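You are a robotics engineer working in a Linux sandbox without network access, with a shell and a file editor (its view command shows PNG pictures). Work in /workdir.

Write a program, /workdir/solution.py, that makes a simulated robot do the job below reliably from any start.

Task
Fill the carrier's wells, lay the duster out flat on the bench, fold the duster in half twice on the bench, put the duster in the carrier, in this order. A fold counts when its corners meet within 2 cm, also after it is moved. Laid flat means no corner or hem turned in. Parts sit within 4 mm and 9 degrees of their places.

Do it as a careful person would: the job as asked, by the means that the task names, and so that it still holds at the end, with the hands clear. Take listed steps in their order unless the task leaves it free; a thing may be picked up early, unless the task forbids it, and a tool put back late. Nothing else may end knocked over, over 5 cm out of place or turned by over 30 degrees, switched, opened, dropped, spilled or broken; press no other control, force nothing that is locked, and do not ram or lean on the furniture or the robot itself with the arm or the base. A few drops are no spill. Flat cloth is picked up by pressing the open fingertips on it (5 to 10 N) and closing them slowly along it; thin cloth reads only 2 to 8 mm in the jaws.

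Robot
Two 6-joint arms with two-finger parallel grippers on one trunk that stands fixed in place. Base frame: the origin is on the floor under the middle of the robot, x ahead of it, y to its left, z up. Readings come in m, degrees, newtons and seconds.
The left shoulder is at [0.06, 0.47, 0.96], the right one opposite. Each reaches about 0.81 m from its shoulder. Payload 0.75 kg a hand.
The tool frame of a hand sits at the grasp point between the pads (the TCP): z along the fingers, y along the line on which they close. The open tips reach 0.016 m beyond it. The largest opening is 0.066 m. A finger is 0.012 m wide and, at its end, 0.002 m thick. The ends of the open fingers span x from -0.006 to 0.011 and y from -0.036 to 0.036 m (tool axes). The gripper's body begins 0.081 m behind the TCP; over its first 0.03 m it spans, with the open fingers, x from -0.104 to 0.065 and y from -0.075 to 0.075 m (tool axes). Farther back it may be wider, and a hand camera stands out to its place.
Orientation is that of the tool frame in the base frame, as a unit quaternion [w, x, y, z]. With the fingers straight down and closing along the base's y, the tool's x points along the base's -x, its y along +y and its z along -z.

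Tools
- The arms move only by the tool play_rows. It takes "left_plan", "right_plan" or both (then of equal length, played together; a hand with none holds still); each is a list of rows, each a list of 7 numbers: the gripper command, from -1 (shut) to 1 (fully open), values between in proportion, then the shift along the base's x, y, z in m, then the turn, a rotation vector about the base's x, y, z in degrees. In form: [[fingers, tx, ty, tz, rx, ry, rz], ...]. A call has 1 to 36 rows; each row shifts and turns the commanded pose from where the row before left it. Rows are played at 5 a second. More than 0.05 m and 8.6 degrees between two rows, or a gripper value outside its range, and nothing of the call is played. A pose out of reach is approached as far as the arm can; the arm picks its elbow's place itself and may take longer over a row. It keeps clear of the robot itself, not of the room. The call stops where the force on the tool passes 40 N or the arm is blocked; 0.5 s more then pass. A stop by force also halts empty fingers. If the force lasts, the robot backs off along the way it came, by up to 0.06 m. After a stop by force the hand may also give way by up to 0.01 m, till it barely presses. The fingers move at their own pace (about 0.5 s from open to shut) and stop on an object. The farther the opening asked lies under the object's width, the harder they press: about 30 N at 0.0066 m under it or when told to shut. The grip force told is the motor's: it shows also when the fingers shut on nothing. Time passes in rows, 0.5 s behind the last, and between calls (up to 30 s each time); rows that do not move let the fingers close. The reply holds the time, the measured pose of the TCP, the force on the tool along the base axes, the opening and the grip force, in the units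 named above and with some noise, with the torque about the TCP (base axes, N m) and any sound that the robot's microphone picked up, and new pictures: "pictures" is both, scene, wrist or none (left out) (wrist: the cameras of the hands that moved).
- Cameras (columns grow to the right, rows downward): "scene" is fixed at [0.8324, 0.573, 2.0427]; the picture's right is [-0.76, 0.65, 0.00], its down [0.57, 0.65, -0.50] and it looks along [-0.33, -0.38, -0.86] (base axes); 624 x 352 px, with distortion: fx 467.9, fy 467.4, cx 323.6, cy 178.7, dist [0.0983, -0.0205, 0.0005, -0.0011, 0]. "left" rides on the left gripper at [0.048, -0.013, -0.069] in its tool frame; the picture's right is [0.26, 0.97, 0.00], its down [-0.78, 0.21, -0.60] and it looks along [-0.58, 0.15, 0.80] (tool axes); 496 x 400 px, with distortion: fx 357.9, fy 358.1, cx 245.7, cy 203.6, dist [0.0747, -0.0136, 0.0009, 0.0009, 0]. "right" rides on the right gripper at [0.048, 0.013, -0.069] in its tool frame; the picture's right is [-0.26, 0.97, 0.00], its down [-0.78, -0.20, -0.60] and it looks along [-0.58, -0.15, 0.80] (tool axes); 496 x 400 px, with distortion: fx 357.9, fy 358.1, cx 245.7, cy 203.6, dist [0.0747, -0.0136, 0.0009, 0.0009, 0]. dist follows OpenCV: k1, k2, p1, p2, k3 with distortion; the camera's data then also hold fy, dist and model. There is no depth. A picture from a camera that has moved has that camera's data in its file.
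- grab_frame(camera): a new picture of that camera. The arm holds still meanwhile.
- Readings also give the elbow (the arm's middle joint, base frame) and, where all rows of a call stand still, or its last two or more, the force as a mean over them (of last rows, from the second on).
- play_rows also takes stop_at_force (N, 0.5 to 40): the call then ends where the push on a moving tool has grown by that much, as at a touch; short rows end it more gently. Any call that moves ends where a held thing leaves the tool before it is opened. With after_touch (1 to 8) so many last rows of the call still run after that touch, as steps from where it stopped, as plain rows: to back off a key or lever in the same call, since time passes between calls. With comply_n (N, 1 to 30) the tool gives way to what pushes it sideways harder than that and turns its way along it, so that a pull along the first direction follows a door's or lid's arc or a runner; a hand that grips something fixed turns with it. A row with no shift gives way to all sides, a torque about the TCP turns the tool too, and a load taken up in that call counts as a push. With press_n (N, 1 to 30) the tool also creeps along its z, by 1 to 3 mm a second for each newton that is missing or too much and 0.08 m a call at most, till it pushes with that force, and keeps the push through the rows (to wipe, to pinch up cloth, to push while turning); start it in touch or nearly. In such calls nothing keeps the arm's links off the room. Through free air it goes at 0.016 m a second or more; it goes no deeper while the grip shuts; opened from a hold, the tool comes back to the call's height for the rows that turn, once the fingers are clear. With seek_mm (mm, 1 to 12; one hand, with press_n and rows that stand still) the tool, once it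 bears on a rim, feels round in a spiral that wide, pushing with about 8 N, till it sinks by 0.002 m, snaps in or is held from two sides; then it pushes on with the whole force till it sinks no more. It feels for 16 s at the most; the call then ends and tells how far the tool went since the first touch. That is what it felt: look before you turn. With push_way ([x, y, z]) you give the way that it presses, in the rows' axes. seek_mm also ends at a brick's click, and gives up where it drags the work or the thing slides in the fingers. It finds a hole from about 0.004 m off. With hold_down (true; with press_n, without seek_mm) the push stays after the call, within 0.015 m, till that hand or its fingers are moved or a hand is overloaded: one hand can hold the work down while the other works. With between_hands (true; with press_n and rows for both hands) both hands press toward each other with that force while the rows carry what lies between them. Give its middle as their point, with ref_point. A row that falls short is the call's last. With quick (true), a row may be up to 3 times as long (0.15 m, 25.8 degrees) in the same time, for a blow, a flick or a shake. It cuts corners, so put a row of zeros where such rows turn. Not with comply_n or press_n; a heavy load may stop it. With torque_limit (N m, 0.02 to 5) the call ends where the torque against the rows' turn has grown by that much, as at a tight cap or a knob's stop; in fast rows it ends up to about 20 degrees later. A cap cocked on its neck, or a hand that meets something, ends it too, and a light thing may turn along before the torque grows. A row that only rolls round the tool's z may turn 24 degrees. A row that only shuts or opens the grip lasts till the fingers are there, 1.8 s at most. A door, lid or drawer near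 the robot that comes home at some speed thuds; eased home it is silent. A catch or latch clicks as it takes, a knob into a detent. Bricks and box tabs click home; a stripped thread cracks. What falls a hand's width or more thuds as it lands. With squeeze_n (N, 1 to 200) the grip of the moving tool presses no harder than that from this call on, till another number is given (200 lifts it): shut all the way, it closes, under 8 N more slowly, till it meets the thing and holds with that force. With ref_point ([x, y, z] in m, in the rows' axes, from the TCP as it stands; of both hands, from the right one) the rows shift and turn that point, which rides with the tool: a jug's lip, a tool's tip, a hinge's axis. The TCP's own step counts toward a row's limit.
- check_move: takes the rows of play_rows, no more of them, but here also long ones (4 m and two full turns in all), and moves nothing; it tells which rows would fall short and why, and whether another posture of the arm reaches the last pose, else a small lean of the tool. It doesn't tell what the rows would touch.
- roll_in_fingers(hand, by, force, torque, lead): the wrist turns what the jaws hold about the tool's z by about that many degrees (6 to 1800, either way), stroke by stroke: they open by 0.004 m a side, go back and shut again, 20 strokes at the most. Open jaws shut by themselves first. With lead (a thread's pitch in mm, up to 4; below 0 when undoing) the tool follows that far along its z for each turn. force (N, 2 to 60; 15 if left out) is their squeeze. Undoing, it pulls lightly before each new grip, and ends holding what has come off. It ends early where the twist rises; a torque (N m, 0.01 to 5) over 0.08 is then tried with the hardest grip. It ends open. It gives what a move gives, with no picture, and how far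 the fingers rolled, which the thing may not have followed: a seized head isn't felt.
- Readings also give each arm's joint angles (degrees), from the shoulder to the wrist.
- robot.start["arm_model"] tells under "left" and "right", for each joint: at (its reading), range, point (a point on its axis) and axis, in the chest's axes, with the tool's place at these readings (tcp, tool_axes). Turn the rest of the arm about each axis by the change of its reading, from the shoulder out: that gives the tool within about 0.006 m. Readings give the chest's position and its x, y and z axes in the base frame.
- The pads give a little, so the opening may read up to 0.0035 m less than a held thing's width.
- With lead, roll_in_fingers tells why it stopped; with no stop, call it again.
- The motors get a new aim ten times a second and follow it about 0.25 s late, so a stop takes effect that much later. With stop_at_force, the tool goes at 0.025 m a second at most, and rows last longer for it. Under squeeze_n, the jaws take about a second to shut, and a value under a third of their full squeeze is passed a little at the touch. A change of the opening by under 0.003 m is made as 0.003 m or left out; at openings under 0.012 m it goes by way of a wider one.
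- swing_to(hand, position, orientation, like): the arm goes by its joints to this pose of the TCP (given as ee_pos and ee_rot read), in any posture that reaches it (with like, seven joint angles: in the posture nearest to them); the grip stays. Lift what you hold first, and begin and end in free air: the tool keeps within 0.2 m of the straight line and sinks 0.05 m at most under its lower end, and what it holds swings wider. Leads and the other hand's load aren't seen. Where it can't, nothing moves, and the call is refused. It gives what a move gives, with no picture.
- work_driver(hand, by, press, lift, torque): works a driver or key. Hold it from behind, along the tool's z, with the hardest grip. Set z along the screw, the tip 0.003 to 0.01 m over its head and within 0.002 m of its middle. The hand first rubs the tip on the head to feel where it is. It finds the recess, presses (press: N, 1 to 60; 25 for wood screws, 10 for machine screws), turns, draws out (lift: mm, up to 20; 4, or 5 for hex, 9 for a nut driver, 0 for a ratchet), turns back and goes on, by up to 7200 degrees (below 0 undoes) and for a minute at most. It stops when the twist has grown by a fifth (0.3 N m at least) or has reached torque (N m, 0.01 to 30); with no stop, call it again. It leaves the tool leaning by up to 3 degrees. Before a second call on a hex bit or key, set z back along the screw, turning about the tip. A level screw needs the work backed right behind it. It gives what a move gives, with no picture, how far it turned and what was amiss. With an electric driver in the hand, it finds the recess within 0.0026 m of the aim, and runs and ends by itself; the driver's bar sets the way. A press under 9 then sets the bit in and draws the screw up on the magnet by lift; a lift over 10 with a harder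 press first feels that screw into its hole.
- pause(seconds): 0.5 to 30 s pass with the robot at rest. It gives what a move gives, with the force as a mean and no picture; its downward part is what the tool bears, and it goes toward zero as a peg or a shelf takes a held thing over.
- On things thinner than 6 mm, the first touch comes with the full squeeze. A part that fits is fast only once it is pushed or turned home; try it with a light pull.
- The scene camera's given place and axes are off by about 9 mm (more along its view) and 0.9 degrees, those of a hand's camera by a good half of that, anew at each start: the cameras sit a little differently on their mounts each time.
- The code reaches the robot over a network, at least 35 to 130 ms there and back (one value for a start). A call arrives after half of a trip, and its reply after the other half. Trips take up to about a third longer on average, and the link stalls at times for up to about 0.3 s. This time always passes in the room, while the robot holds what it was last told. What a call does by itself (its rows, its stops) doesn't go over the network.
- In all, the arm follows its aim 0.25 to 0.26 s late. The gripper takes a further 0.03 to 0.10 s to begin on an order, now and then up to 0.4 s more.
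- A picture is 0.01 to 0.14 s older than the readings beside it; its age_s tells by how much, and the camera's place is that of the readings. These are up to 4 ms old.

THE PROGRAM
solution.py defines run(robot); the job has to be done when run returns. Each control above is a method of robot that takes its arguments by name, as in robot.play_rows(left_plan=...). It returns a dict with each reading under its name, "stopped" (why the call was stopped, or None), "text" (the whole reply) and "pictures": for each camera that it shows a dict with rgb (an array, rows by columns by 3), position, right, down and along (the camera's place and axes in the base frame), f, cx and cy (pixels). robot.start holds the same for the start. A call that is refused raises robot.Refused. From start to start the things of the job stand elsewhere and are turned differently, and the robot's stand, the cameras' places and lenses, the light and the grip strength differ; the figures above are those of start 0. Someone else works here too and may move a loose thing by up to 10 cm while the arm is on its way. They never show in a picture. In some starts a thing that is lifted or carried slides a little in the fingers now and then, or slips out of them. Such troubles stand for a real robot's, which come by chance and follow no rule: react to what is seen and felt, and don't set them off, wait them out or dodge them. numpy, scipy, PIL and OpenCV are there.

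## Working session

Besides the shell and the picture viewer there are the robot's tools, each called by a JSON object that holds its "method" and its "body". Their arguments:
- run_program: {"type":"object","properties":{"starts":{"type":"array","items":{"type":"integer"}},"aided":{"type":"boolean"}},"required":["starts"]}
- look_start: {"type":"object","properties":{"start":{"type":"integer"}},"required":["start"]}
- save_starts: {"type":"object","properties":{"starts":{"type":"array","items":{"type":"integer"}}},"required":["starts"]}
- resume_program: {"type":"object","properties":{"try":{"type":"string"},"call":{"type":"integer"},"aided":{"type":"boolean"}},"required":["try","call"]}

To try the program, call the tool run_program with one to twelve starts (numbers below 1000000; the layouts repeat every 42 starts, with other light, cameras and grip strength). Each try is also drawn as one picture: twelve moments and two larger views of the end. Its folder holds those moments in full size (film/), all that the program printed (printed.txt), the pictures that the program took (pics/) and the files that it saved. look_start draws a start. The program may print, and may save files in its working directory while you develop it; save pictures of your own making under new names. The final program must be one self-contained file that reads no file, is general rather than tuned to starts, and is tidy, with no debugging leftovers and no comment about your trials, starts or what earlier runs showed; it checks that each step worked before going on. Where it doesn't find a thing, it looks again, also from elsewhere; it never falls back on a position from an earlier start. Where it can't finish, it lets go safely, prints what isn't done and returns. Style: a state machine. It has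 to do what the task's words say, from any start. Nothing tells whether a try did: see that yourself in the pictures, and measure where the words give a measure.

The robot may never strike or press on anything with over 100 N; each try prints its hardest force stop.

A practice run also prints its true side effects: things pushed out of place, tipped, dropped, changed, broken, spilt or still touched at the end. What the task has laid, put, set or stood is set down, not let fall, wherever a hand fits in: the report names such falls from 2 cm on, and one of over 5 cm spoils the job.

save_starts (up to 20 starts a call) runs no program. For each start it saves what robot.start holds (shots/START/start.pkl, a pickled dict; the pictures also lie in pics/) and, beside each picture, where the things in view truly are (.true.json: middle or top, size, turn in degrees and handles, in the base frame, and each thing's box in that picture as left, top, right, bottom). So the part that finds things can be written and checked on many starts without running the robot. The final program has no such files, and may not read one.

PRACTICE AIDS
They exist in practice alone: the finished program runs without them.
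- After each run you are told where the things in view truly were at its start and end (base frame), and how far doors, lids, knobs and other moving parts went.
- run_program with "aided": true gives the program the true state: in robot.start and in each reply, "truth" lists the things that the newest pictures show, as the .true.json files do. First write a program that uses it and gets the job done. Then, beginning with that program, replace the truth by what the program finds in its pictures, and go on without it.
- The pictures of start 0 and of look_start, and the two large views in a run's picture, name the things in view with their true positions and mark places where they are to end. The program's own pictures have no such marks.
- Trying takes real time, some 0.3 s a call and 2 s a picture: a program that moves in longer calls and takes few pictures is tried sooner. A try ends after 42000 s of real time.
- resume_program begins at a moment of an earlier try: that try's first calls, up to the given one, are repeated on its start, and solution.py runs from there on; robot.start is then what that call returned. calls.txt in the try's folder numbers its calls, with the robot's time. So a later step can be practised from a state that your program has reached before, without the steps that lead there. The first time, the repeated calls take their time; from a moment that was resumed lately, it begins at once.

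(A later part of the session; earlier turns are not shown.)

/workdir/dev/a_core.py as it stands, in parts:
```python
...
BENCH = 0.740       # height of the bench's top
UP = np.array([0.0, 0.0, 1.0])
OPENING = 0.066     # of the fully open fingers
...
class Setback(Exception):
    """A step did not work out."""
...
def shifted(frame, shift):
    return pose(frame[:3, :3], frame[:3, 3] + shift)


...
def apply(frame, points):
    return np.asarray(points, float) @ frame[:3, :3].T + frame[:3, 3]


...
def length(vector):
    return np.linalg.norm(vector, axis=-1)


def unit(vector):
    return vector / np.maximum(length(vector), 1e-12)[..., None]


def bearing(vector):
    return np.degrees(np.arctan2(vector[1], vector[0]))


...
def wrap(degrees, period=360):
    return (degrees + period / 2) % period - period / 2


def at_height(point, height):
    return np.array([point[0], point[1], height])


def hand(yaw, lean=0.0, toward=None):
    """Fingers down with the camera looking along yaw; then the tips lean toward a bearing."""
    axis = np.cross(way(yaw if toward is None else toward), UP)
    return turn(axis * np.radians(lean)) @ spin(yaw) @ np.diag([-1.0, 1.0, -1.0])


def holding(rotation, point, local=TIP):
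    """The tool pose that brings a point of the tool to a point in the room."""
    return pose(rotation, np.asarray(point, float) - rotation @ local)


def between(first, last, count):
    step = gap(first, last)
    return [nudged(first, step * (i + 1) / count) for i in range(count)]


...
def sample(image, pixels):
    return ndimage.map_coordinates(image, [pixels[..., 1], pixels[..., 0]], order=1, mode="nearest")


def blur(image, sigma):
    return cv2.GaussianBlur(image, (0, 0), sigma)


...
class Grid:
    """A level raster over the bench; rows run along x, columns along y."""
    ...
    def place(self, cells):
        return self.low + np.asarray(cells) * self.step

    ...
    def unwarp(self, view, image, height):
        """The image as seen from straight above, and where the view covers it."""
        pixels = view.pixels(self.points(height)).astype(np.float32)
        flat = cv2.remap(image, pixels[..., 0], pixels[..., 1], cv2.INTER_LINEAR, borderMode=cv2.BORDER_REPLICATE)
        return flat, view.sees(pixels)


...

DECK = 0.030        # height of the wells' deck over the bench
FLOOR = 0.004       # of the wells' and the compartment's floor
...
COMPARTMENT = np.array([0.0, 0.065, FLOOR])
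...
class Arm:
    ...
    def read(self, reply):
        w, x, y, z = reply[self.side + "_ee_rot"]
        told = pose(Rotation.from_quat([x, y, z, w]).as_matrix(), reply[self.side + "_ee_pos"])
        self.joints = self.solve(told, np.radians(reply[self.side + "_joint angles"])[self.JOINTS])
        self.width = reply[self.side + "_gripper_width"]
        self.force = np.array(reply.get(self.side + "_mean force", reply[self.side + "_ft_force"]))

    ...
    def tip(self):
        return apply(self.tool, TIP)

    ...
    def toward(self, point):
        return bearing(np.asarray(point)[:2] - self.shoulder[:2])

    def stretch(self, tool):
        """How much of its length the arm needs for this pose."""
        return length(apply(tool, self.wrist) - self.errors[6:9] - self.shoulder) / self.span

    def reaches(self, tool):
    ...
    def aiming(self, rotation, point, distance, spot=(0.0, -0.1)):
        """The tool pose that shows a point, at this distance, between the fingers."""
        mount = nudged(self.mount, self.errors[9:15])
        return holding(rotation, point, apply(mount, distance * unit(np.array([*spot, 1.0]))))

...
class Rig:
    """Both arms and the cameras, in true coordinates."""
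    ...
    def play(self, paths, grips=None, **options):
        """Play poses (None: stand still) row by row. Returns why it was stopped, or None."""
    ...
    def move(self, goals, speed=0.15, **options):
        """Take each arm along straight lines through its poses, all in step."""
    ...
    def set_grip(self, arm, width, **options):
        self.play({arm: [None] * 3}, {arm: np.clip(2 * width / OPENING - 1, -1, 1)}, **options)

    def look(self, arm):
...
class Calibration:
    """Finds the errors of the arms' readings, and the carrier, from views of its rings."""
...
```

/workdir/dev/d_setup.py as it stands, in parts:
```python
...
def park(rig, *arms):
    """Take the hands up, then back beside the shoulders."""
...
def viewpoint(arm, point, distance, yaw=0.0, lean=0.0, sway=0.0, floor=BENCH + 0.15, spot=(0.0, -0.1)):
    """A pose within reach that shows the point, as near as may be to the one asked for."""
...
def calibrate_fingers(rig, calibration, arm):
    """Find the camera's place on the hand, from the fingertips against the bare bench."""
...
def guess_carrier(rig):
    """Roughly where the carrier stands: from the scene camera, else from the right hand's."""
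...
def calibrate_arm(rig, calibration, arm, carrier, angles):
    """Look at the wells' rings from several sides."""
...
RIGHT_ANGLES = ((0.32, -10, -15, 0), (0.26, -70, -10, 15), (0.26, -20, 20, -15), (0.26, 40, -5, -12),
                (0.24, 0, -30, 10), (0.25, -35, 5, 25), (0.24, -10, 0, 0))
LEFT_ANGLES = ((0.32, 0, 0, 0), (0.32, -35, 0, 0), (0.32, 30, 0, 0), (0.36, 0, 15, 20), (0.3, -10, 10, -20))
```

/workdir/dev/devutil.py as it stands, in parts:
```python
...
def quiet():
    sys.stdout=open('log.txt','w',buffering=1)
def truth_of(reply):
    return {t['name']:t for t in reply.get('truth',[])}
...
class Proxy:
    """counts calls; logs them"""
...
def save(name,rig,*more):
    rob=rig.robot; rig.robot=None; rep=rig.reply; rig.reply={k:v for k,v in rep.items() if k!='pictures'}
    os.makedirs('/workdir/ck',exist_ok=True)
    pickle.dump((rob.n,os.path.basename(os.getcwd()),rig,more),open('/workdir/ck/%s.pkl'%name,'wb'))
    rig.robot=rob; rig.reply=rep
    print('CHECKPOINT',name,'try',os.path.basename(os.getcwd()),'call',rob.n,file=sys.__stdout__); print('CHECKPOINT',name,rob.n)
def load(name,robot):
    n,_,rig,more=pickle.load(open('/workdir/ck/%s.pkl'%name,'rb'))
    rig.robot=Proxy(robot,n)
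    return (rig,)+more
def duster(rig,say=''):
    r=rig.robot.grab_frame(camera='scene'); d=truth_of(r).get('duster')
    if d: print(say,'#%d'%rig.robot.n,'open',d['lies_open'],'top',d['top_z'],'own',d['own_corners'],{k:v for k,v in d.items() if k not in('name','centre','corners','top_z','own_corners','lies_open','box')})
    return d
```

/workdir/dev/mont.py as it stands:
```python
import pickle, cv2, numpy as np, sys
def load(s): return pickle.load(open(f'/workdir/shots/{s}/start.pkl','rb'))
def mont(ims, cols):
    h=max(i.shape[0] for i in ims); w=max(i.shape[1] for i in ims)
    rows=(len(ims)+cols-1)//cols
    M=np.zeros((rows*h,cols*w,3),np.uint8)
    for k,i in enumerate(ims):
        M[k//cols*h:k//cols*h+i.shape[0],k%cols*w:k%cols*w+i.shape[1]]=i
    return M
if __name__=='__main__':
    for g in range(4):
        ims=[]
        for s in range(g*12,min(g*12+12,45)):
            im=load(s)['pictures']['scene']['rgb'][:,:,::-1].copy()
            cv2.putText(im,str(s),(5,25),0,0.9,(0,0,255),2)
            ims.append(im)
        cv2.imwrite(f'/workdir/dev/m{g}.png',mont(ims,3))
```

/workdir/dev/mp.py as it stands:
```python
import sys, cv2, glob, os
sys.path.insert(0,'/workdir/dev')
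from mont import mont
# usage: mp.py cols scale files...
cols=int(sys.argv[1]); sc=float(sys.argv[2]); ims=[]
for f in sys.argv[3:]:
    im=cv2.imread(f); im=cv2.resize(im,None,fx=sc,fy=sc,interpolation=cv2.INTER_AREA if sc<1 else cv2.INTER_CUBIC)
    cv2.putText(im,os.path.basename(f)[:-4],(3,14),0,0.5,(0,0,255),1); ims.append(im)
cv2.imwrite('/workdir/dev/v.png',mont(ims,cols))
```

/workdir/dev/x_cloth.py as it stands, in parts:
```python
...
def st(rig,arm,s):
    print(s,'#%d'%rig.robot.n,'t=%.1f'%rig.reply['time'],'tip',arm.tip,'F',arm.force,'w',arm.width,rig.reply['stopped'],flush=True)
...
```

```bash
cd /workdir; cat runs/014_start1/log.txt; python3 dev/mp.py 4 0.9 $(ls runs/014_start1/pics/*left.png | tail -4 | head -2) $(ls runs/014_start1/pics/*right.png | tail -2)
```

```text
 #70 open 0.39 top 0.772 own [[0.265, 0.083, 0.748], [0.457, 0.352, 0.752], [0.534, 0.407, 0.743], [0.496, 0.141, 0.744]] {}
hover (aim [0.5189 0.3919 0.7455] lean 0) #73 t=154.7 tip [0.5182 0.3936 0.7559] F [ 0.4 -1.1  2.3] w 0.0343 None
press #75 t=157.7 tip [0.5195 0.3937 0.7482] F [-1.83  0.28  8.61] w 0.0347 None
shut #76 t=165.4 tip [0.5188 0.3913 0.7484] F [ 0.18 -0.86  9.24] w 0.0 None
hover (aim [0.2653 0.0863 0.7455] lean 5) #80 t=174.3 tip [0.2655 0.0876 0.7588] F [1.3 1.  1.8] w 0.035 None
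press #82 t=177.2 tip [0.2645 0.0887 0.7509] F [-1.98 -5.98  6.7 ] w 0.0347 None
shut #83 t=184.7 tip [0.2661 0.092  0.7508] F [-1.7  -5.92  8.44] w 0.0017 None
   #85 play_rows t=186.7 stopped: stopped in row 3 (left hand): the held thing left the tool; the commanded pose is now the measured one
L #85 t=186.7 tip [0.5194 0.3944 0.8443] F [ 0.1 -1.1 -2.8] w 0.0 stopped in row 3 (left hand): the held thing left the tool; the commanded pose is now the measured one
R #85 t=186.7 tip [0.2649 0.0914 0.8415] F [ 0.2 -0.1 -2.7] w 0.0007 stopped in row 3 (left hand): the held thing left the tool; the commanded pose is now the measured one
L #86 t=192.2 tip [0.5018 0.3894 1.0163] F [-0.2 -0.3 -3.4] w 0.0 None
R #86 t=192.2 tip [0.5016 0.0212 1.0139] F [-7.3 -8.8 -3.4] w 0.0007 None
hang #87 open 0.41 top 0.769 own [[0.265, 0.077, 0.742], [0.445, 0.353, 0.744], [0.544, 0.406, 0.742], [0.495, 0.14, 0.743]] {}
L #88 t=193.4 tip [0.5015 0.4098 1.0223] F [ 7.1 -1.   1.5] w 0.0 None
R #88 t=193.4 tip [0.5016 0.0214 0.9982] F [ 8.4 11.5  3. ] w 0.0007 None
hang #89 open 0.41 top 0.769 own [[0.265, 0.077, 0.742], [0.445, 0.353, 0.744], [0.544, 0.406, 0.742], [0.495, 0.14, 0.743]] {}
L #90 t=194.7 tip [0.5008 0.4212 1.0201] F [ 6.3 -0.3  1.7] w 0.0 None
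R #90 t=194.7 tip [0.5003 0.0205 1.0193] F [7.1 8.1 1. ] w 0.0007 None
hang #91 open 0.41 top 0.769 own [[0.265, 0.077, 0.742], [0.445, 0.353, 0.744], [0.544, 0.406, 0.742], [0.495, 0.14, 0.743]] {}
L #92 t=195.6 tip [0.4998 0.4297 1.0202] F [ 7.9 -0.9  2.7] w 0.0 None
R #92 t=195.6 tip [0.5001 0.0189 1.0201] F [-1.  -1.4 -2.8] w 0.0007 None
hang #93 open 0.41 top 0.769 own [[0.265, 0.077, 0.742], [0.445, 0.353, 0.744], [0.544, 0.406, 0.742], [0.495, 0.14, 0.743]] {}
CHECKPOINT k3 93
L #94 t=199.0 tip [0.3078 0.4197 0.7683] F [ 3.4 -0.8 -2.2] w 0.0 None
R #94 t=199.0 tip [0.3028 0.0172 0.7674] F [ 3.9  8.2 -2.5] w 0.0007 None
laid #95 open 0.41 top 0.769 own [[0.265, 0.077, 0.742], [0.445, 0.353, 0.744], [0.544, 0.406, 0.742], [0.495, 0.14, 0.743]] {}
3 #102 open 0.41 top 0.769 own [[0.265, 0.077, 0.742], [0.445, 0.353, 0.744], [0.544, 0.406, 0.742], [0.495, 0.14, 0.743]] {}
CHECKPOINT k4 102
```

View /workdir/dev/v.png

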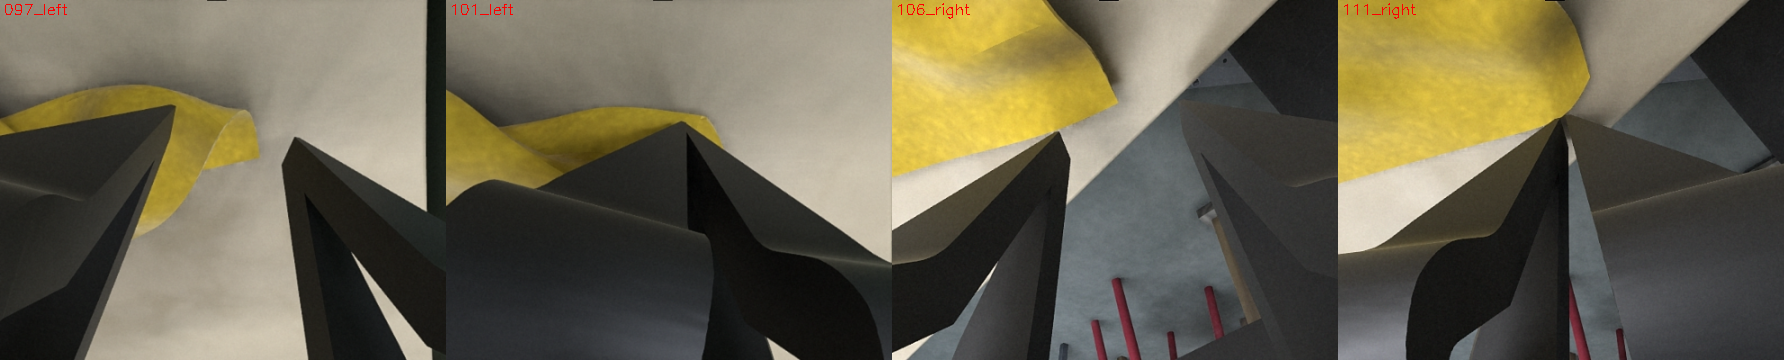

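```bash
cd /workdir; cat > dev/t14.py <<'EOF'
import sys; sys.path.insert(0,'/workdir/dev')
from devutil import *
import json, mont
ims=[]
for s in range(0,42):
    out=[]
    for cam in ('left','scene'):
        im=cv2.imread(f'/workdir/shots/{s}/pics/000_{cam}.png')[...,::-1].astype(np.float32)
        T={t['name']:t for t in json.load(open(f'/workdir/shots/{s}/pics/000_{cam}.true.json'))['things']}
        if 'duster' not in T: out.append('-'); continue
        l,t,r,b=T['duster']['box']; m=25
        sub=blur(im,0.8)[max(t-m,0):b+m,max(l-m,0):r+m]
        R,G,B=np.moveaxis(sub,-1,0)
        y=(np.minimum(R,G)-B)/(np.maximum(R,G)+20); ok=np.maximum(R,G)>60
        cl=(y>0.4)&ok; be=(y<0.3)&(G>90)
        if cl.sum()<20 or be.sum()<20: out.append('x'); continue
        out.append('%s cl %s y%.2f/%.2f G/R %.2f be %s y%.2f/%.2f'%(cam[0],np.median(sub[cl],0).astype(int),np.percentile(y[cl],10),np.median(y[cl]),np.median((G/R)[cl]),np.median(sub[be],0).astype(int),np.median(y[be]),np.percentile(y[be],90)))
    if s%2==0: print(s,*out)
EOF
python3 dev/t14.py
```

```text
0 l cl [154 128  40] y0.42/0.48 G/R 0.84 be [174 162 136] y0.13/0.15 s cl [165 136  42] y0.43/0.50 G/R 0.82 be [166 151 124] y0.14/0.15
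2 l cl [167 136  42] y0.42/0.47 G/R 0.82 be [192 174 144] y0.14/0.15 s cl [192 161  51] y0.44/0.51 G/R 0.84 be [200 184 152] y0.14/0.16
4 l cl [170 142  46] y0.42/0.48 G/R 0.84 be [203 188 157] y0.14/0.16 s cl [193 163  53] y0.43/0.50 G/R 0.85 be [198 185 156] y0.13/0.14
6 l cl [156 128  41] y0.42/0.47 G/R 0.82 be [181 167 143] y0.12/0.14 s cl [187 152  46] y0.43/0.50 G/R 0.81 be [186 166 137] y0.14/0.15
8 l cl [161 128  39] y0.41/0.47 G/R 0.80 be [183 162 137] y0.12/0.14 s cl [183 147  44] y0.43/0.50 G/R 0.80 be [185 163 132] y0.15/0.16
10 l cl [146 121  38] y0.42/0.48 G/R 0.83 be [166 153 130] y0.12/0.14 s cl [191 163  53] y0.43/0.52 G/R 0.85 be [185 174 147] y0.13/0.14
12 l cl [162 124  36] y0.41/0.46 G/R 0.77 be [181 154 127] y0.13/0.15 s cl [108  85  28] y0.41/0.44 G/R 0.79 be [171 154 134] y0.11/0.13
14 l cl [183 147  45] y0.42/0.47 G/R 0.81 be [203 182 153] y0.13/0.15 s cl [186 154  50] y0.43/0.50 G/R 0.83 be [178 162 138] y0.12/0.13
16 l cl [175 145  46] y0.42/0.48 G/R 0.83 be [208 194 160] y0.14/0.16 s cl [197 164  52] y0.43/0.49 G/R 0.83 be [201 185 153] y0.15/0.16
18 l cl [148 132  46] y0.42/0.48 G/R 0.89 be [166 164 146] y0.09/0.11 s cl [171 138  44] y0.42/0.48 G/R 0.81 be [167 148 123] y0.13/0.14
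20 l cl [166 134  43] y0.42/0.47 G/R 0.81 be [185 167 144] y0.11/0.13 s cl [177 159  53] y0.44/0.53 G/R 0.90 be [172 170 148] y0.11/0.12
22 l cl [159 131  43] y0.42/0.47 G/R 0.83 be [179 164 141] y0.11/0.13 s cl [161 136  45] y0.43/0.49 G/R 0.84 be [165 153 131] y0.12/0.13
24 l cl [163 135  43] y0.41/0.47 G/R 0.83 be [179 163 137] y0.13/0.15 s cl [191 159  53] y0.42/0.49 G/R 0.84 be [192 176 149] y0.13/0.14
26 l cl [181 149  46] y0.42/0.48 G/R 0.82 be [197 178 148] y0.14/0.16 s cl [153 127  42] y0.42/0.49 G/R 0.84 be [198 185 156] y0.13/0.14
28 l cl [133 111  35] y0.41/0.47 G/R 0.84 be [153 143 122] y0.12/0.13 s cl [168 139  46] y0.43/0.48 G/R 0.83 be [173 158 135] y0.12/0.13
30 l cl [149 123  41] y0.41/0.46 G/R 0.83 be [182 165 141] y0.12/0.13 s cl [197 165  54] y0.42/0.48 G/R 0.84 be [204 187 158] y0.13/0.14
32 l cl [140 122  42] y0.41/0.47 G/R 0.87 be [170 164 145] y0.10/0.12 s cl [137 116  39] y0.42/0.48 G/R 0.85 be [182 175 159] y0.08/0.09
34 l cl [156 127  38] y0.42/0.48 G/R 0.81 be [168 152 126] y0.14/0.15 s cl [171 143  44] y0.43/0.51 G/R 0.83 be [173 159 132] y0.14/0.15
36 l cl [155 129  42] y0.42/0.47 G/R 0.83 be [175 161 137] y0.12/0.14 s cl [138 118  44] y0.42/0.47 G/R 0.86 be [189 182 156] y0.13/0.14
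38 l cl [144 119  37] y0.41/0.47 G/R 0.83 be [163 152 130] y0.12/0.13 s cl [169 141  44] y0.43/0.51 G/R 0.83 be [170 155 131] y0.13/0.14
40 l cl [186 157  51] y0.42/0.48 G/R 0.85 be [202 190 162] y0.12/0.14 s cl [180 146  45] y0.43/0.50 G/R 0.81 be [178 159 132] y0.14/0.15
```

```bash
cd /workdir; cat > solution.py <<'EOF'
import sys; sys.path.insert(0,'/workdir/dev')
from x_cloth import *
def run(robot):
    quiet()
    rig,cal=load('cal_1',robot); L=rig.left; R=rig.right
    C=cal.carrier
    rig.set_grip(R,0); st(rig,R,'shutR'); rig.set_grip(L,0); st(rig,L,'shutL')
    for name,p in (('bench',(-0.135,-0.11,0)),('deck',(-0.03,-0.11,0.025)),('deck',(0.04,-0.108,0.025)),('floor',(-0.04,0.03,0.004)),('floor',(0.05,0.03,0.004)),('bench',(0.0,-0.235,0))):
        p=apply(C,p); P=holding(hand(R.toward(p)),p)
        rig.move({R:[shifted(R.tool,UP*(0.88-R.tip[2])),shifted(P,UP*(0.88-p[2])),shifted(P,UP*0.05)]})
        rig.move({R:shifted(P,UP*0.02)})
        rig.play({R:between(R.tool,shifted(P,-UP*0.01),10)},stop_at_force=6); st(rig,R,name)
    rig.move({R:shifted(R.tool,UP*0.1)})
EOF
```

```text
(no output)
```

{"method": "resume_program", "body": {"try": "010_start1", "call": 33, "aided": true}}

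```text
start 1: the program ran to its end; ended at 128 s after 21 calls; force stops 0; side effects: none; picture: runs/015_start1/film.png
truly, at the start (base frame, m): screen spray middle [0.57, -0.365, 0.796], turned -93.0 degrees; contact cleaner middle [0.578, -0.236, 0.791], turned -93.0 degrees; dusting brush middle [0.585, -0.111, 0.784], turned -93.0 degrees; heat paste middle [0.566, -0.43, 0.767], turned -93.0 degrees; solder dispenser middle [0.574, -0.3, 0.775], turned -93.0 degrees; fuse pack middle [0.581, -0.171, 0.77], turned -93.0 degrees; duster middle [0.51, 0.17, 0.761], its own corners [[0.484, 0.178, 0.741], [0.426, 0.112, 0.761], [0.634, 0.136, 0.741], [0.552, 0.273, 0.742]], 24% lying open; bench top [0.577, -0.206, 0.74], turned -93.0 degrees; carrier top [0.389, -0.21, 0.744], turned -93.0 degrees; house-call carrier middle [0.385, -0.275, 0.757], turned -93.0 degrees; long steel tray middle [0.576, -0.27, 0.746], turned -93.0 degrees; folded blue t-shirt middle [0.436, -0.683, 0.769], turned -92.0 degrees; folded blue t-shirt middle [0.442, -0.691, 0.749], turned -95.0 degrees
truly, at the end (base frame, m): screen spray middle [0.57, -0.365, 0.796], turned -93.0 degrees; contact cleaner middle [0.578, -0.236, 0.791], turned -93.0 degrees; dusting brush middle [0.585, -0.111, 0.784], turned -93.0 degrees; heat paste middle [0.566, -0.43, 0.767], turned -93.0 degrees; solder dispenser middle [0.574, -0.3, 0.775], turned -93.0 degrees; fuse pack middle [0.581, -0.171, 0.77], turned -93.0 degrees; duster middle [0.51, 0.17, 0.761], its own corners [[0.484, 0.178, 0.741], [0.426, 0.112, 0.761], [0.634, 0.136, 0.741], [0.552, 0.273, 0.742]], 24% lying open; carrier top [0.389, -0.21, 0.744], turned -93.0 degrees; folded blue t-shirt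 middle [0.436, -0.683, 0.769], turned -92.0 degrees; house-call carrier middle [0.385, -0.275, 0.757], turned -93.0 degrees; folded blue t-shirt middle [0.442, -0.691, 0.749], turned -95.0 degrees; blue plug middle [0.354, 0.593, 0.746], turned -93.0 degrees; white plug middle [0.354, 0.648, 0.746], turned -93.0 degrees; blue lead middle [0.485, 0.584, 0.743]; yellow plug middle [0.366, 0.703, 0.746], turned -93.0 degrees; white lead middle [0.488, 0.639, 0.743]
```

```bash
cd /workdir; grep -v '^   #' runs/015_start1/log.txt | cut -c1-130
```

```text
shutR #34 t=87.6 tip [ 0.3312 -0.5277  0.9931] F [-3.2   0.89 -1.13] w 0.0 None
shutL #35 t=89.2 tip [0.3252 0.5301 1.0006] F [-2.73 -0.81 -1.15] w 0.0 None
bench #38 t=95.7 tip [ 0.2344 -0.3822  0.7427] F [-0.7 -0.4  7.5] w 0.0 stopped in row 8 (right hand): the force on the tool chang
deck #41 t=101.7 tip [ 0.3384 -0.3872  0.77  ] F [0.6 0.5 4.5] w 0.0 stopped in row 7 (right hand): the force on the tool changed 
deck #44 t=107.3 tip [ 0.4089 -0.3916  0.7715] F [-0.1  0.3  6.3] w 0.0 stopped in row 7 (right hand): the force on the tool chang
floor #47 t=113.5 tip [ 0.3366 -0.2497  0.7494] F [ 0.3 -0.1  6. ] w 0.0 stopped in row 7 (right hand): the force on the tool chan
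floor #50 t=119.3 tip [ 0.4257 -0.2548  0.7505] F [-1.8 -0.9  6.4] w 0.0 stopped in row 6 (right hand): the force on the tool chan
bench #53 t=126.4 tip [ 0.3589 -0.5147  0.7447] F [ 0.3 -0.8  6.4] w 0.0 stopped in row 6 (right hand): the force on the tool chan
```

```bash
cd /workdir; sed -i 's/^DECK = 0.030 /DECK = 0.025 /' dev/a_core.py
cat > dev/e_cloth.py <<'EOF'
from d_setup import *


# ---------------------------------------------------------------- seeing the duster

def yellowness(view):
    """Above zero where the picture shows the duster's colour."""
    red, green, blue = np.moveaxis(blur(view.rgb, 0.7), -1, 0)
    hue = np.minimum(green - 0.62 * red, 1.08 * red - green) / (green + 12)
    return np.minimum((green - blue) / (green + 20) - 0.31, 2 * hue)


class Outline:
    """The duster from straight above, pieced together from views."""

    def __init__(self, middle, half, step=0.002, height=BENCH + 0.003):
        self.grid, self.height = Grid(middle[:2] - half, middle[:2] + half, step), height
        self.colour = np.full(self.grid.shape, -0.2, np.float32)
        self.known = np.zeros(self.grid.shape, bool)
        self.mask = self.known.copy()
        self.rim = np.zeros((0, 3))

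    def add(self, view):
        colour, seen = self.grid.unwarp(view, yellowness(view), self.height)
        fresh = seen & ~self.known
        self.colour[fresh], self.known = colour[fresh], self.known | seen
        patches, count = ndimage.label(ndimage.binary_opening(self.colour > 0))
        if count:
            self.mask = ndimage.binary_fill_holes(patches == np.bincount(patches.ravel())[1:].argmax() + 1)
            contour = max(cv2.findContours(np.uint8(self.mask), cv2.RETR_EXTERNAL, cv2.CHAIN_APPROX_NONE)[0], key=len)
            self.cells = contour[:, 0, ::-1]
            self.rim = np.c_[self.grid.place(self.cells), np.full(len(contour), BENCH)]
        return self

    @property
    def area(self):
        return self.mask.sum() * self.grid.step ** 2

    @property
    def middle(self):
        return at_height(self.grid.place(np.argwhere(self.mask).mean(0)), BENCH)

    def depth(self, points):
        """How far inside the outline these points lie."""
        field = ndimage.distance_transform_edt(self.mask) - ndimage.distance_transform_edt(~self.mask)
        return sample(field, self.grid.cells(np.atleast_2d(points))[..., ::-1]) * self.grid.step

    def unseen(self):
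        """The middle of the longest stretch where the duster runs out of the views, or None."""
        edges, count = ndimage.label(self.mask & ndimage.binary_dilation(~self.known, iterations=2), np.ones((3, 3)))
        if not count:
            return None
        cells = np.argwhere(edges == np.bincount(edges.ravel())[1:].argmax() + 1)
        return at_height(self.grid.place(cells.mean(0)), BENCH)

    def tips(self, reach=0.03):
        """Corners of the outline as (point, inward direction, angle)."""
        along = np.r_[0, np.cumsum(length(np.diff(self.rim, axis=0, append=self.rim[:1])))]

        def at(distances):
            return np.stack([np.interp(distances, along[:-1], c, period=along[-1]) for c in self.rim.T], -1)
        back, ahead = unit(at(along[:-1] - reach) - self.rim), unit(at(along[:-1] + reach) - self.rim)
        angles = np.degrees(np.arccos(np.clip((back * ahead).sum(1), -1, 1)))
        inward = unit(back + ahead)
        hidden = ndimage.binary_dilation(~self.known, iterations=3)[tuple(self.cells.T)]
        angles[hidden | (self.depth(self.rim + inward * reach / 3) < 0)] = 180
        sharpest = ndimage.minimum_filter1d(angles, int(reach / self.grid.step) | 1, mode="wrap")
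        return [(self.rim[i], inward[i], angles[i]) for i in np.flatnonzero((angles == sharpest) & (angles < 135))]


def survey(rig, arm, expected):
    """Look until the whole outline of the duster has been seen."""
    outline, aim = Outline(expected, 0.55), expected
    for sway in (0, 0, 0, 15, -15, 0):
        rig.move({arm: viewpoint(arm, aim, 0.46, sway, -20, spot=(0.0, -0.15))}, speed=0.3, grips={arm: 1})
        outline.add(rig.look(arm))
        if outline.area < 0.002:
            raise Setback("the duster is not there")
        edge = outline.unseen()
        if edge is None:
            return outline
        aim = edge + 0.04 * unit(edge - outline.middle)
    raise Setback("the duster's outline is partly hidden")


# ---------------------------------------------------------------- handling the duster

def yaw_of(arm):
    return bearing(arm.tool[:3, 1]) - 90


def easiest(arm, tools):
    """The first pose well within reach, else the first within reach at all."""
    tools = [tool for tool in tools if arm.reaches(tool)]
    return next((tool for tool in tools if arm.stretch(tool) < 0.93), min(tools, key=arm.stretch, default=None))


def aloft(arm, point, yaw):
    """A pose with the fingertips at a point in the air, leaning as far as the reach needs."""
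    most = 50 + 600 * np.clip(point[2] - BENCH - 0.01, 0, 0.06)
    tool = easiest(arm, [holding(hand(yaw, lean, arm.toward(point)), point) for lean in np.arange(0, most, 5)])
    if tool is None:
        raise Setback("a place is out of reach")
    return tool


def astride(arm, point, closing, freedom=45):
    """A pose with both fingertips on the bench, closing along a bearing as nearly as reach allows."""
    toward = arm.toward(point)
    for change in sorted(range(-freedom, freedom + 1, 15), key=abs):
        yaw = toward + wrap(closing + 90 + change - toward, 180)
        tool = easiest(arm, [holding(hand(yaw, lean), point) for lean in range(0, 46, 5)])
        if tool is not None:
            return tool
    raise Setback("a place on the duster is out of reach")


def clear_of_bench(arm, height=0.12):
    return aloft(arm, at_height(arm.tip, max(arm.tip[2], BENCH + height)), yaw_of(arm))


def close_look(rig, arm, point, closing, opening):
    """The outline round a point, from just above it."""
    rotation = astride(arm, point, closing)[:3, :3]
    tools = [arm.aiming(rotation, point, distance, (0.0, -0.28)) for distance in (0.22, 0.19)]
    tool = next((tool for tool in tools if arm.reaches(tool)), None)
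    rig.move({arm: [clear_of_bench(arm), viewpoint(arm, point, 0.22) if tool is None else tool]}, speed=0.25,
             grips={arm: 2 * opening / OPENING - 1})
    return Outline(point, 0.09, 0.001).add(rig.look(arm))


def pinch(rig, arm, point, closing, opening, force=7):
    """Press the open fingertips on the cloth and gather it between them."""
    tool = astride(arm, at_height(point, BENCH), closing)
    rig.move({arm: shifted(tool, UP * 0.045)}, grips={arm: 2 * opening / OPENING - 1})
    rig.move({arm: shifted(tool, UP * 0.025)}, speed=0.08)
    rig.move({arm: shifted(tool, UP * 0.008)}, speed=0.06)
    rig.play({arm: [None] * 6}, press_n=force, push_way=[0, 0, -1])
    widths = np.r_[np.arange(opening - 0.005, 0.006, -0.005), 0, 0]
    rig.play({arm: [None] * len(widths)}, {arm: 2 * widths / OPENING - 1}, press_n=force, push_way=[0, 0, -1])
EOF
python3 - <<'EOF'
s=open('/workdir/dev/x_cloth.py').read()
open('/workdir/dev/x_cloth_old.py','w').write(s)
open('/workdir/dev/x_cloth.py','w').write('''from devutil import *
from e_cloth import *
import e_cloth
def st(rig,arm,s):
    print(s,'#%d'%rig.robot.n,'t=%.1f'%rig.reply['time'],'tip',arm.tip,'F',arm.force,'w',arm.width,rig.reply['stopped'],flush=True)
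def corners(rig,say=''):
    d=duster(rig,say); return (np.array(d['own_corners']) if d else None), d
_add=Outline.add
def add(self,view):
    f,seen=self.grid.unwarp(view,view.rgb,self.height)
    if not hasattr(self,'rgb'): self.rgb=np.zeros(self.grid.shape+(3,),np.uint8)
    m=seen&~self.known; self.rgb[m]=np.clip(f[m],0,255)
    return _add(self,view)
Outline.add=add
def draw(o,name,c=None,marks=(),size=480):
    im=np.ascontiguousarray(o.rgb[...,::-1])
    if o.grid.shape[0]>300:
        m=o.grid.cells(o.middle).astype(int); h=int(0.27/o.grid.step); lo=np.maximum(m-h,0); im=im[lo[0]:lo[0]+2*h,lo[1]:lo[1]+2*h]
    else: lo=np.zeros(2)
    k=size/im.shape[0]; im=cv2.resize(im,None,fx=k,fy=k,interpolation=cv2.INTER_CUBIC)
    P=lambda p:tuple(int(v) for v in ((o.grid.cells(p)-lo+0.5)*k)[::-1])
    for p,u,a in o.tips(): cv2.line(im,P(p),P(p+u*0.012),(255,0,0),1); cv2.putText(im,'%d'%a,P(p-u*0.012),0,0.4,(255,0,0),1)
    if c is not None:
        for i,q in enumerate(c): cv2.circle(im,P(q),4,(0,0,255),1); cv2.putText(im,str(i),P(q+0.006),0,0.5,(0,0,255),1)
    for q in marks: cv2.drawMarker(im,P(q),(0,160,0),0,8)
    cv2.imwrite('top_%s.png'%name,im)
def snap(rig,arm,name,p):
    o=survey(rig,arm,np.array(p)); c,d=corners(rig,name+' area %.4f'%o.area); draw(o,name,c); return o,c
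def carry(rig,arm,points,yaw,speed=0.2):
    rig.move({arm:[aloft(arm,np.array(p),yaw) for p in points]},speed=speed); st(rig,arm,'carried')
def both(rig,pl,pr,yl,yr,speed=0.2):
    L,R=rig.left,rig.right
    rig.move({L:[aloft(L,np.array(p),yl) for p in pl],R:[aloft(R,np.array(p),yr) for p in pr]},speed=speed); st(rig,L,'L'); st(rig,R,'R')
def release(rig,*arms,width=0.03):
    rig.play({a:[None]*3 for a in arms},{a:2*width/OPENING-1 for a in arms})
    rig.move({a:clear_of_bench(a) for a in arms})
def draglay(rig,arm,start,end,yaw,L=0.45,speed=0.2):
    start=at_height(start,BENCH); end=at_height(end,BENCH); dd=unit(end-start); D=length(end-start)
    carry(rig,arm,[arm.tip+UP*0.1],yaw_of(arm))
    if arm.width<0.0012: raise Setback('lost')
    carry(rig,arm,[at_height(arm.tip*0.5+start*0.5,BENCH+L*0.85),start+UP*L],yaw); corners(rig,'hanging')
    carry(rig,arm,[start+dd*D*f+UP*(0.03+(L-0.03)*(1-f)) for f in (0.25,0.5,0.75,1)]+[end+UP*0.012],yaw,speed)
def pinch_tip(rig,arm,p,u,name,opening=0.035,inset=0.012):
    o=close_look(rig,arm,p+0.01*u,bearing(u),opening)
    t=min(o.tips(0.025),key=lambda t:length(t[0]-p)); print('tip moved',t[0]-p,t[2])
    p,u=t[:2]; q=p+inset*u; c,d=corners(rig); draw(o,name,c,[q+u*opening/2,q-u*opening/2])
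    pinch(rig,arm,q,bearing(u),opening); st(rig,arm,'pinched aim %s'%q)
''')
EOF
cat > solution.py <<'EOF'
import sys; sys.path.insert(0,'/workdir/dev')
from x_cloth import *
def run(robot):
    quiet()
    robot=Proxy(robot)
    rig=Rig(robot); R=rig.right; L=rig.left; cal=Calibration(rig)
    park(rig,L,R)
    c=guess_carrier(rig)
    calibrate_fingers(rig,cal,R); calibrate_arm(rig,cal,R,c,RIGHT_ANGLES); park(rig,R)
    calibrate_fingers(rig,cal,L); calibrate_arm(rig,cal,L,c,LEFT_ANGLES)
    d=duster(rig); tag=os.getcwd().split('start')[-1]
    print(cal.place, truth_of(robot.last)['carrier'], apply(cal.carrier,COMPARTMENT))
    save('cal_'+tag,rig,cal)
    C=cal.carrier; W=lambda x,y: apply(C,(x,y+0.065,0))
    o,c=snap(rig,L,'0',W(0.08,0.4))
    pinch(rig,L,o.middle,L.toward(o.middle)+90,0.04); st(rig,L,'pinched')
    draglay(rig,L,W(0.2,0.52),W(-0.05,0.24),-45); release(rig,L)
    o,c=snap(rig,L,'1',W(0.08,0.4)); save('k1_'+tag,rig,cal)
    p,u,a=max(o.tips(),key=lambda t:length(t[0]-W(-0.05,0.24)))
    pinch_tip(rig,L,p,u,'1a')
    draglay(rig,L,W(-0.1,0.2),W(0.15,0.58),-45); release(rig,L)
    o,c=snap(rig,L,'2',W(0.05,0.4)); save('k2_'+tag,rig,cal)
EOF
```

```text
(no output)
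```

{"method": "run_program", "body": {"starts": [1], "aided": true}}

```text
start 1: the program crashed; ended at 136 s after 62 calls; force stops 0; side effects: none; picture: runs/016_start1/film.png
truly, at the start (base frame, m): screen spray middle [0.57, -0.365, 0.796], turned -93.0 degrees; contact cleaner middle [0.578, -0.236, 0.791], turned -93.0 degrees; dusting brush middle [0.585, -0.111, 0.784], turned -93.0 degrees; heat paste middle [0.566, -0.43, 0.767], turned -93.0 degrees; solder dispenser middle [0.574, -0.3, 0.775], turned -93.0 degrees; fuse pack middle [0.581, -0.171, 0.77], turned -93.0 degrees; duster middle [0.51, 0.17, 0.761], its own corners [[0.484, 0.178, 0.741], [0.426, 0.112, 0.761], [0.634, 0.136, 0.741], [0.552, 0.273, 0.742]], 24% lying open; bench top [0.577, -0.206, 0.74], turned -93.0 degrees; carrier top [0.389, -0.21, 0.744], turned -93.0 degrees; house-call carrier middle [0.385, -0.275, 0.757], turned -93.0 degrees; long steel tray middle [0.576, -0.27, 0.746], turned -93.0 degrees; folded blue t-shirt middle [0.436, -0.683, 0.769], turned -92.0 degrees; folded blue t-shirt middle [0.442, -0.691, 0.749], turned -95.0 degrees
truly, at the end (base frame, m): screen spray middle [0.57, -0.365, 0.796], turned -93.0 degrees; contact cleaner middle [0.578, -0.236, 0.791], turned -93.0 degrees; dusting brush middle [0.585, -0.111, 0.784], turned -93.0 degrees; heat paste middle [0.566, -0.43, 0.767], turned -93.0 degrees; solder dispenser middle [0.574, -0.3, 0.775], turned -93.0 degrees; fuse pack middle [0.581, -0.171, 0.77], turned -93.0 degrees; duster middle [0.403, 0.099, 0.757], its own corners [[0.466, 0.136, 0.77], [0.533, 0.156, 0.741], [0.48, 0.053, 0.751], [0.346, 0.192, 0.741]], 25% lying open; bench top [0.577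, -0.206, 0.74], turned -93.0 degrees; carrier top [0.389, -0.21, 0.744], turned -93.0 degrees; folded blue t-shirt middle [0.436, -0.683, 0.769], turned -92.0 degrees; folded blue t-shirt middle [0.442, -0.691, 0.749], turned -95.0 degrees; house-call carrier middle [0.385, -0.275, 0.757], turned -93.0 degrees; long steel tray middle [0.576, -0.27, 0.746], turned -93.0 degrees; blue lead middle [0.485, 0.584, 0.743]; blue plug middle [0.616, 0.578, 0.746], turned -93.0 degrees
CHECKPOINT cal_1 try 016_start1 call 32
CHECKPOINT k1_1 try 016_start1 call 53
Traceback (most recent call last):
  File "solution.py", line 21, in run
    draglay(rig,L,W(-0.1,0.2),W(0.15,0.58),-45); release(rig,L)
    ~~~~~~~^^^^^^^^^^^^^^^^^^^^^^^^^^^^^^^^^^^^
  File "/workdir/dev/x_cloth.py", line 40, in draglay
    if arm.width<0.0012: raise Setback('lost')
                         ^^^^^^^^^^^^^^^^^^^^^
a_core.Setback: lost
```

```bash
cd /workdir; d=$(ls -d runs/*_start* | tail -1); cat $d/log.txt | cut -c1-220;  python3 dev/mp.py 4 1 $d/top_*.png
```

```text
 #32 open 0.24 top 0.809 own [[0.484, 0.178, 0.741], [0.426, 0.112, 0.761], [0.634, 0.136, 0.741], [0.552, 0.273, 0.742]] {}
[ 0.3778 -0.2808 -0.0698] {'name': 'carrier', 'top': [0.389, -0.21, 0.744], 'size': [0.22, 0.216], 'yaw': -93.0} [ 0.3823 -0.216   0.744 ]
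CHECKPOINT cal_1 32
0 area 0.0255 #35 open 0.24 top 0.809 own [[0.484, 0.178, 0.741], [0.426, 0.112, 0.761], [0.634, 0.136, 0.741], [0.552, 0.273, 0.742]] {}
pinched #40 t=99.2 tip [0.5325 0.1525 0.7458] F [-3.1   1.92  8.42] w 0.0024 None
carried #41 t=100.4 tip [0.5285 0.1539 0.8373] F [ 1.   0.  -3.4] w 0.0024 None
carried #42 t=103.3 tip [0.6269 0.2867 1.1909] F [ 1.1 -1.  -1. ] w 0.0024 None
hanging #43 open 0.12 top 1.205 own [[0.706, 0.315, 0.958], [0.689, 0.276, 0.945], [0.683, 0.266, 1.039], [0.623, 0.375, 1.045]] {}
carried #44 t=108.1 tip [0.3389 0.0318 0.7534] F [-0.3  0.1  2.2] w 0.0024 None
1 area 0.0258 #53 open 0.24 top 0.797 own [[0.458, 0.137, 0.774], [0.521, 0.154, 0.741], [0.475, 0.052, 0.759], [0.34, 0.191, 0.743]] {}
CHECKPOINT k1_1 53
tip moved [ 0.0001 -0.0003  0.    ] 75.00400084941315
 #56 open 0.24 top 0.797 own [[0.458, 0.137, 0.774], [0.521, 0.154, 0.741], [0.475, 0.052, 0.759], [0.34, 0.191, 0.743]] {}
pinched aim [0.5023 0.1453 0.74  ] #61 t=134.6 tip [0.5051 0.1408 0.7434] F [-2.75  1.79  8.92] w 0.0031 None
   #62 play_rows t=136.3 stopped: stopped in row 3 (left hand): the held thing left the tool; the commanded pose is now the measured one
carried #62 t=136.3 tip [0.5017 0.1444 0.8209] F [ 1.9 -2.3  0.6] w 0.0 stopped in row 3 (left hand): the held thing left the tool; the commanded pose is now the measured one
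```

View /workdir/dev/v.png

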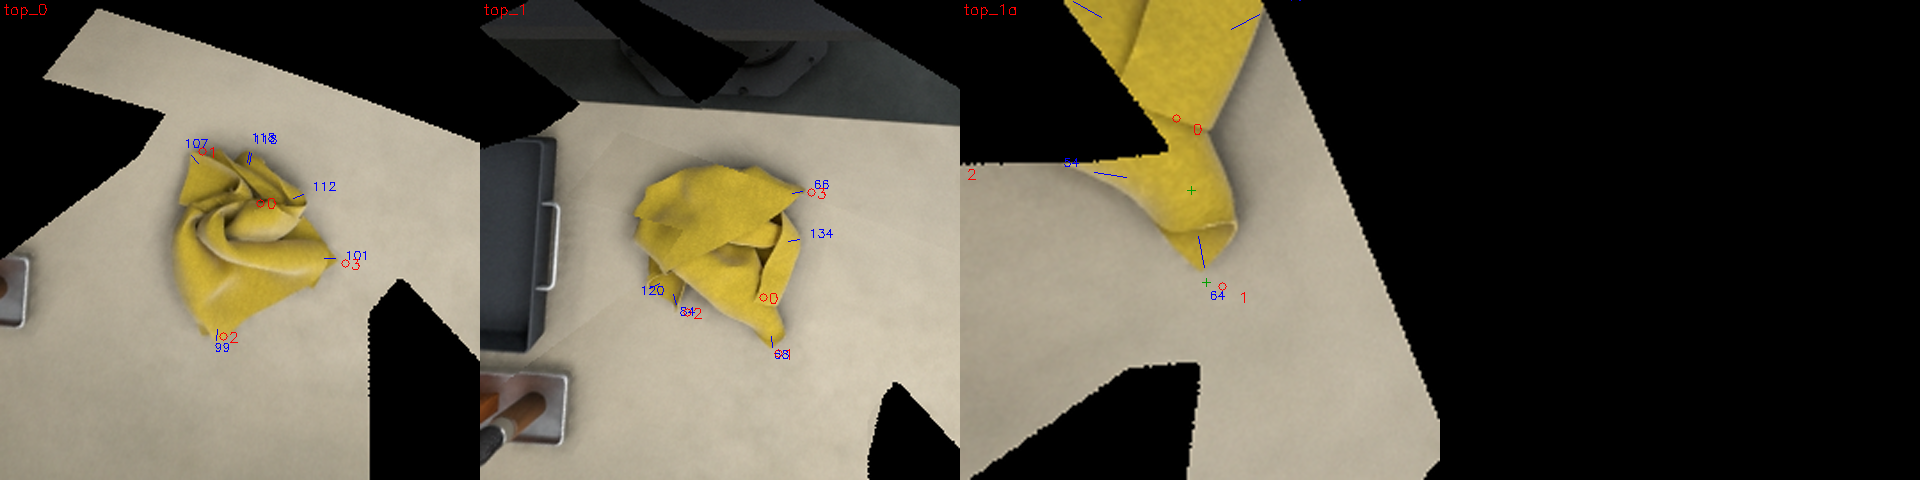

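```bash
cd /workdir; cat > solution.py <<'EOF'
import sys; sys.path.insert(0,'/workdir/dev')
from x_cloth import *
def run(robot):
    quiet()
    rig,cal=load('k1_1',robot); L=rig.left; R=rig.right
    p=np.array([0.5136,0.148,0.74]); u=way(-168)
    pinch_tip(rig,L,p,u,'1a'); rig.look(L); print(rig.reply['left_grasp_force'])
    for i in range(5):
        rig.move({L:shifted(L.tool,UP*0.015)},speed=0.04); rig.look(L); st(rig,L,'up'); print(rig.reply['left_grasp_force']); corners(rig)
EOF
```

```text
(no output)
```

{"method": "resume_program", "body": {"try": "016_start1", "call": 53, "aided": true}}

```text
start 1: the program ran to its end; ended at 140 s after 24 calls; force stops 0; side effects: none; picture: runs/017_start1/film.png
truly, at the start (base frame, m): screen spray middle [0.57, -0.365, 0.796], turned -93.0 degrees; contact cleaner middle [0.578, -0.236, 0.791], turned -93.0 degrees; dusting brush middle [0.585, -0.111, 0.784], turned -93.0 degrees; heat paste middle [0.566, -0.43, 0.767], turned -93.0 degrees; solder dispenser middle [0.574, -0.3, 0.775], turned -93.0 degrees; fuse pack middle [0.581, -0.171, 0.77], turned -93.0 degrees; duster middle [0.51, 0.17, 0.761], its own corners [[0.484, 0.178, 0.741], [0.426, 0.112, 0.761], [0.634, 0.136, 0.741], [0.552, 0.273, 0.742]], 24% lying open; bench top [0.577, -0.206, 0.74], turned -93.0 degrees; carrier top [0.389, -0.21, 0.744], turned -93.0 degrees; house-call carrier middle [0.385, -0.275, 0.757], turned -93.0 degrees; long steel tray middle [0.576, -0.27, 0.746], turned -93.0 degrees; folded blue t-shirt middle [0.436, -0.683, 0.769], turned -92.0 degrees; folded blue t-shirt middle [0.442, -0.691, 0.749], turned -95.0 degrees
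truly, at the end (base frame, m): screen spray middle [0.57, -0.365, 0.796], turned -93.0 degrees; contact cleaner middle [0.578, -0.236, 0.791], turned -93.0 degrees; dusting brush middle [0.585, -0.111, 0.784], turned -93.0 degrees; heat paste middle [0.566, -0.43, 0.767], turned -93.0 degrees; solder dispenser middle [0.574, -0.3, 0.775], turned -93.0 degrees; fuse pack middle [0.581, -0.171, 0.77], turned -93.0 degrees; duster middle [0.404, 0.099, 0.757], its own corners [[0.466, 0.134, 0.767], [0.535, 0.157, 0.741], [0.481, 0.053, 0.75], [0.348, 0.193, 0.741]], 25% lying open; carrier top [0.389, -0.21, 0.744], turned -93.0 degrees; folded blue t-shirt middle [0.436, -0.683, 0.769], turned -92.0 degrees; folded blue t-shirt middle [0.442, -0.691, 0.749], turned -95.0 degrees; house-call carrier middle [0.385, -0.275, 0.757], turned -93.0 degrees; long steel tray middle [0.576, -0.27, 0.746], turned -93.0 degrees; blue lead middle [0.485, 0.584, 0.743]; blue plug middle [0.616, 0.578, 0.746], turned -93.0 degrees
```

```bash
cd /workdir; d=$(ls -d runs/*_start* | tail -1); cat $d/log.txt | cut -c1-220;  python3 dev/mp.py 4 0.8 $(ls $d/pics/*left.png | tail -7)
```

```text
tip moved [ 0.0012 -0.0021  0.    ] 74.20570228480638
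 #56 open 0.24 top 0.797 own [[0.458, 0.137, 0.774], [0.521, 0.154, 0.741], [0.475, 0.052, 0.759], [0.34, 0.191, 0.743]] {}
pinched aim [0.5029 0.1446 0.74  ] #61 t=129.9 tip [0.5056 0.1411 0.7435] F [-4.91  2.74  8.63] w 0.0 None
15.6
up #64 t=132.4 tip [0.5025 0.1441 0.7506] F [ 0.56 -1.02 -3.46] w 0.0 None
15.9
 #65 open 0.24 top 0.792 own [[0.466, 0.133, 0.767], [0.534, 0.157, 0.741], [0.481, 0.053, 0.751], [0.348, 0.193, 0.741]] {}
up #67 t=134.3 tip [0.5024 0.1443 0.765 ] F [-0.11  0.07 -3.5 ] w 0.0 None
15.8
 #68 open 0.25 top 0.792 own [[0.466, 0.134, 0.767], [0.535, 0.157, 0.741], [0.481, 0.053, 0.75], [0.348, 0.193, 0.741]] {}
up #70 t=136.2 tip [0.5035 0.1443 0.7796] F [ 1.3  -0.91 -2.94] w 0.0 None
15.5
 #71 open 0.25 top 0.792 own [[0.466, 0.134, 0.767], [0.535, 0.157, 0.741], [0.481, 0.053, 0.75], [0.348, 0.193, 0.741]] {}
up #73 t=138.1 tip [0.5037 0.1435 0.7946] F [ 0.19 -0.37 -3.05] w 0.0 None
15.8
 #74 open 0.25 top 0.792 own [[0.466, 0.134, 0.767], [0.535, 0.157, 0.741], [0.481, 0.053, 0.75], [0.348, 0.193, 0.741]] {}
up #76 t=139.9 tip [0.5044 0.1441 0.8112] F [ 1.42 -1.33 -2.85] w 0.0 None
15.6
 #77 open 0.25 top 0.792 own [[0.466, 0.134, 0.767], [0.535, 0.157, 0.741], [0.481, 0.053, 0.75], [0.348, 0.193, 0.741]] {}
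```

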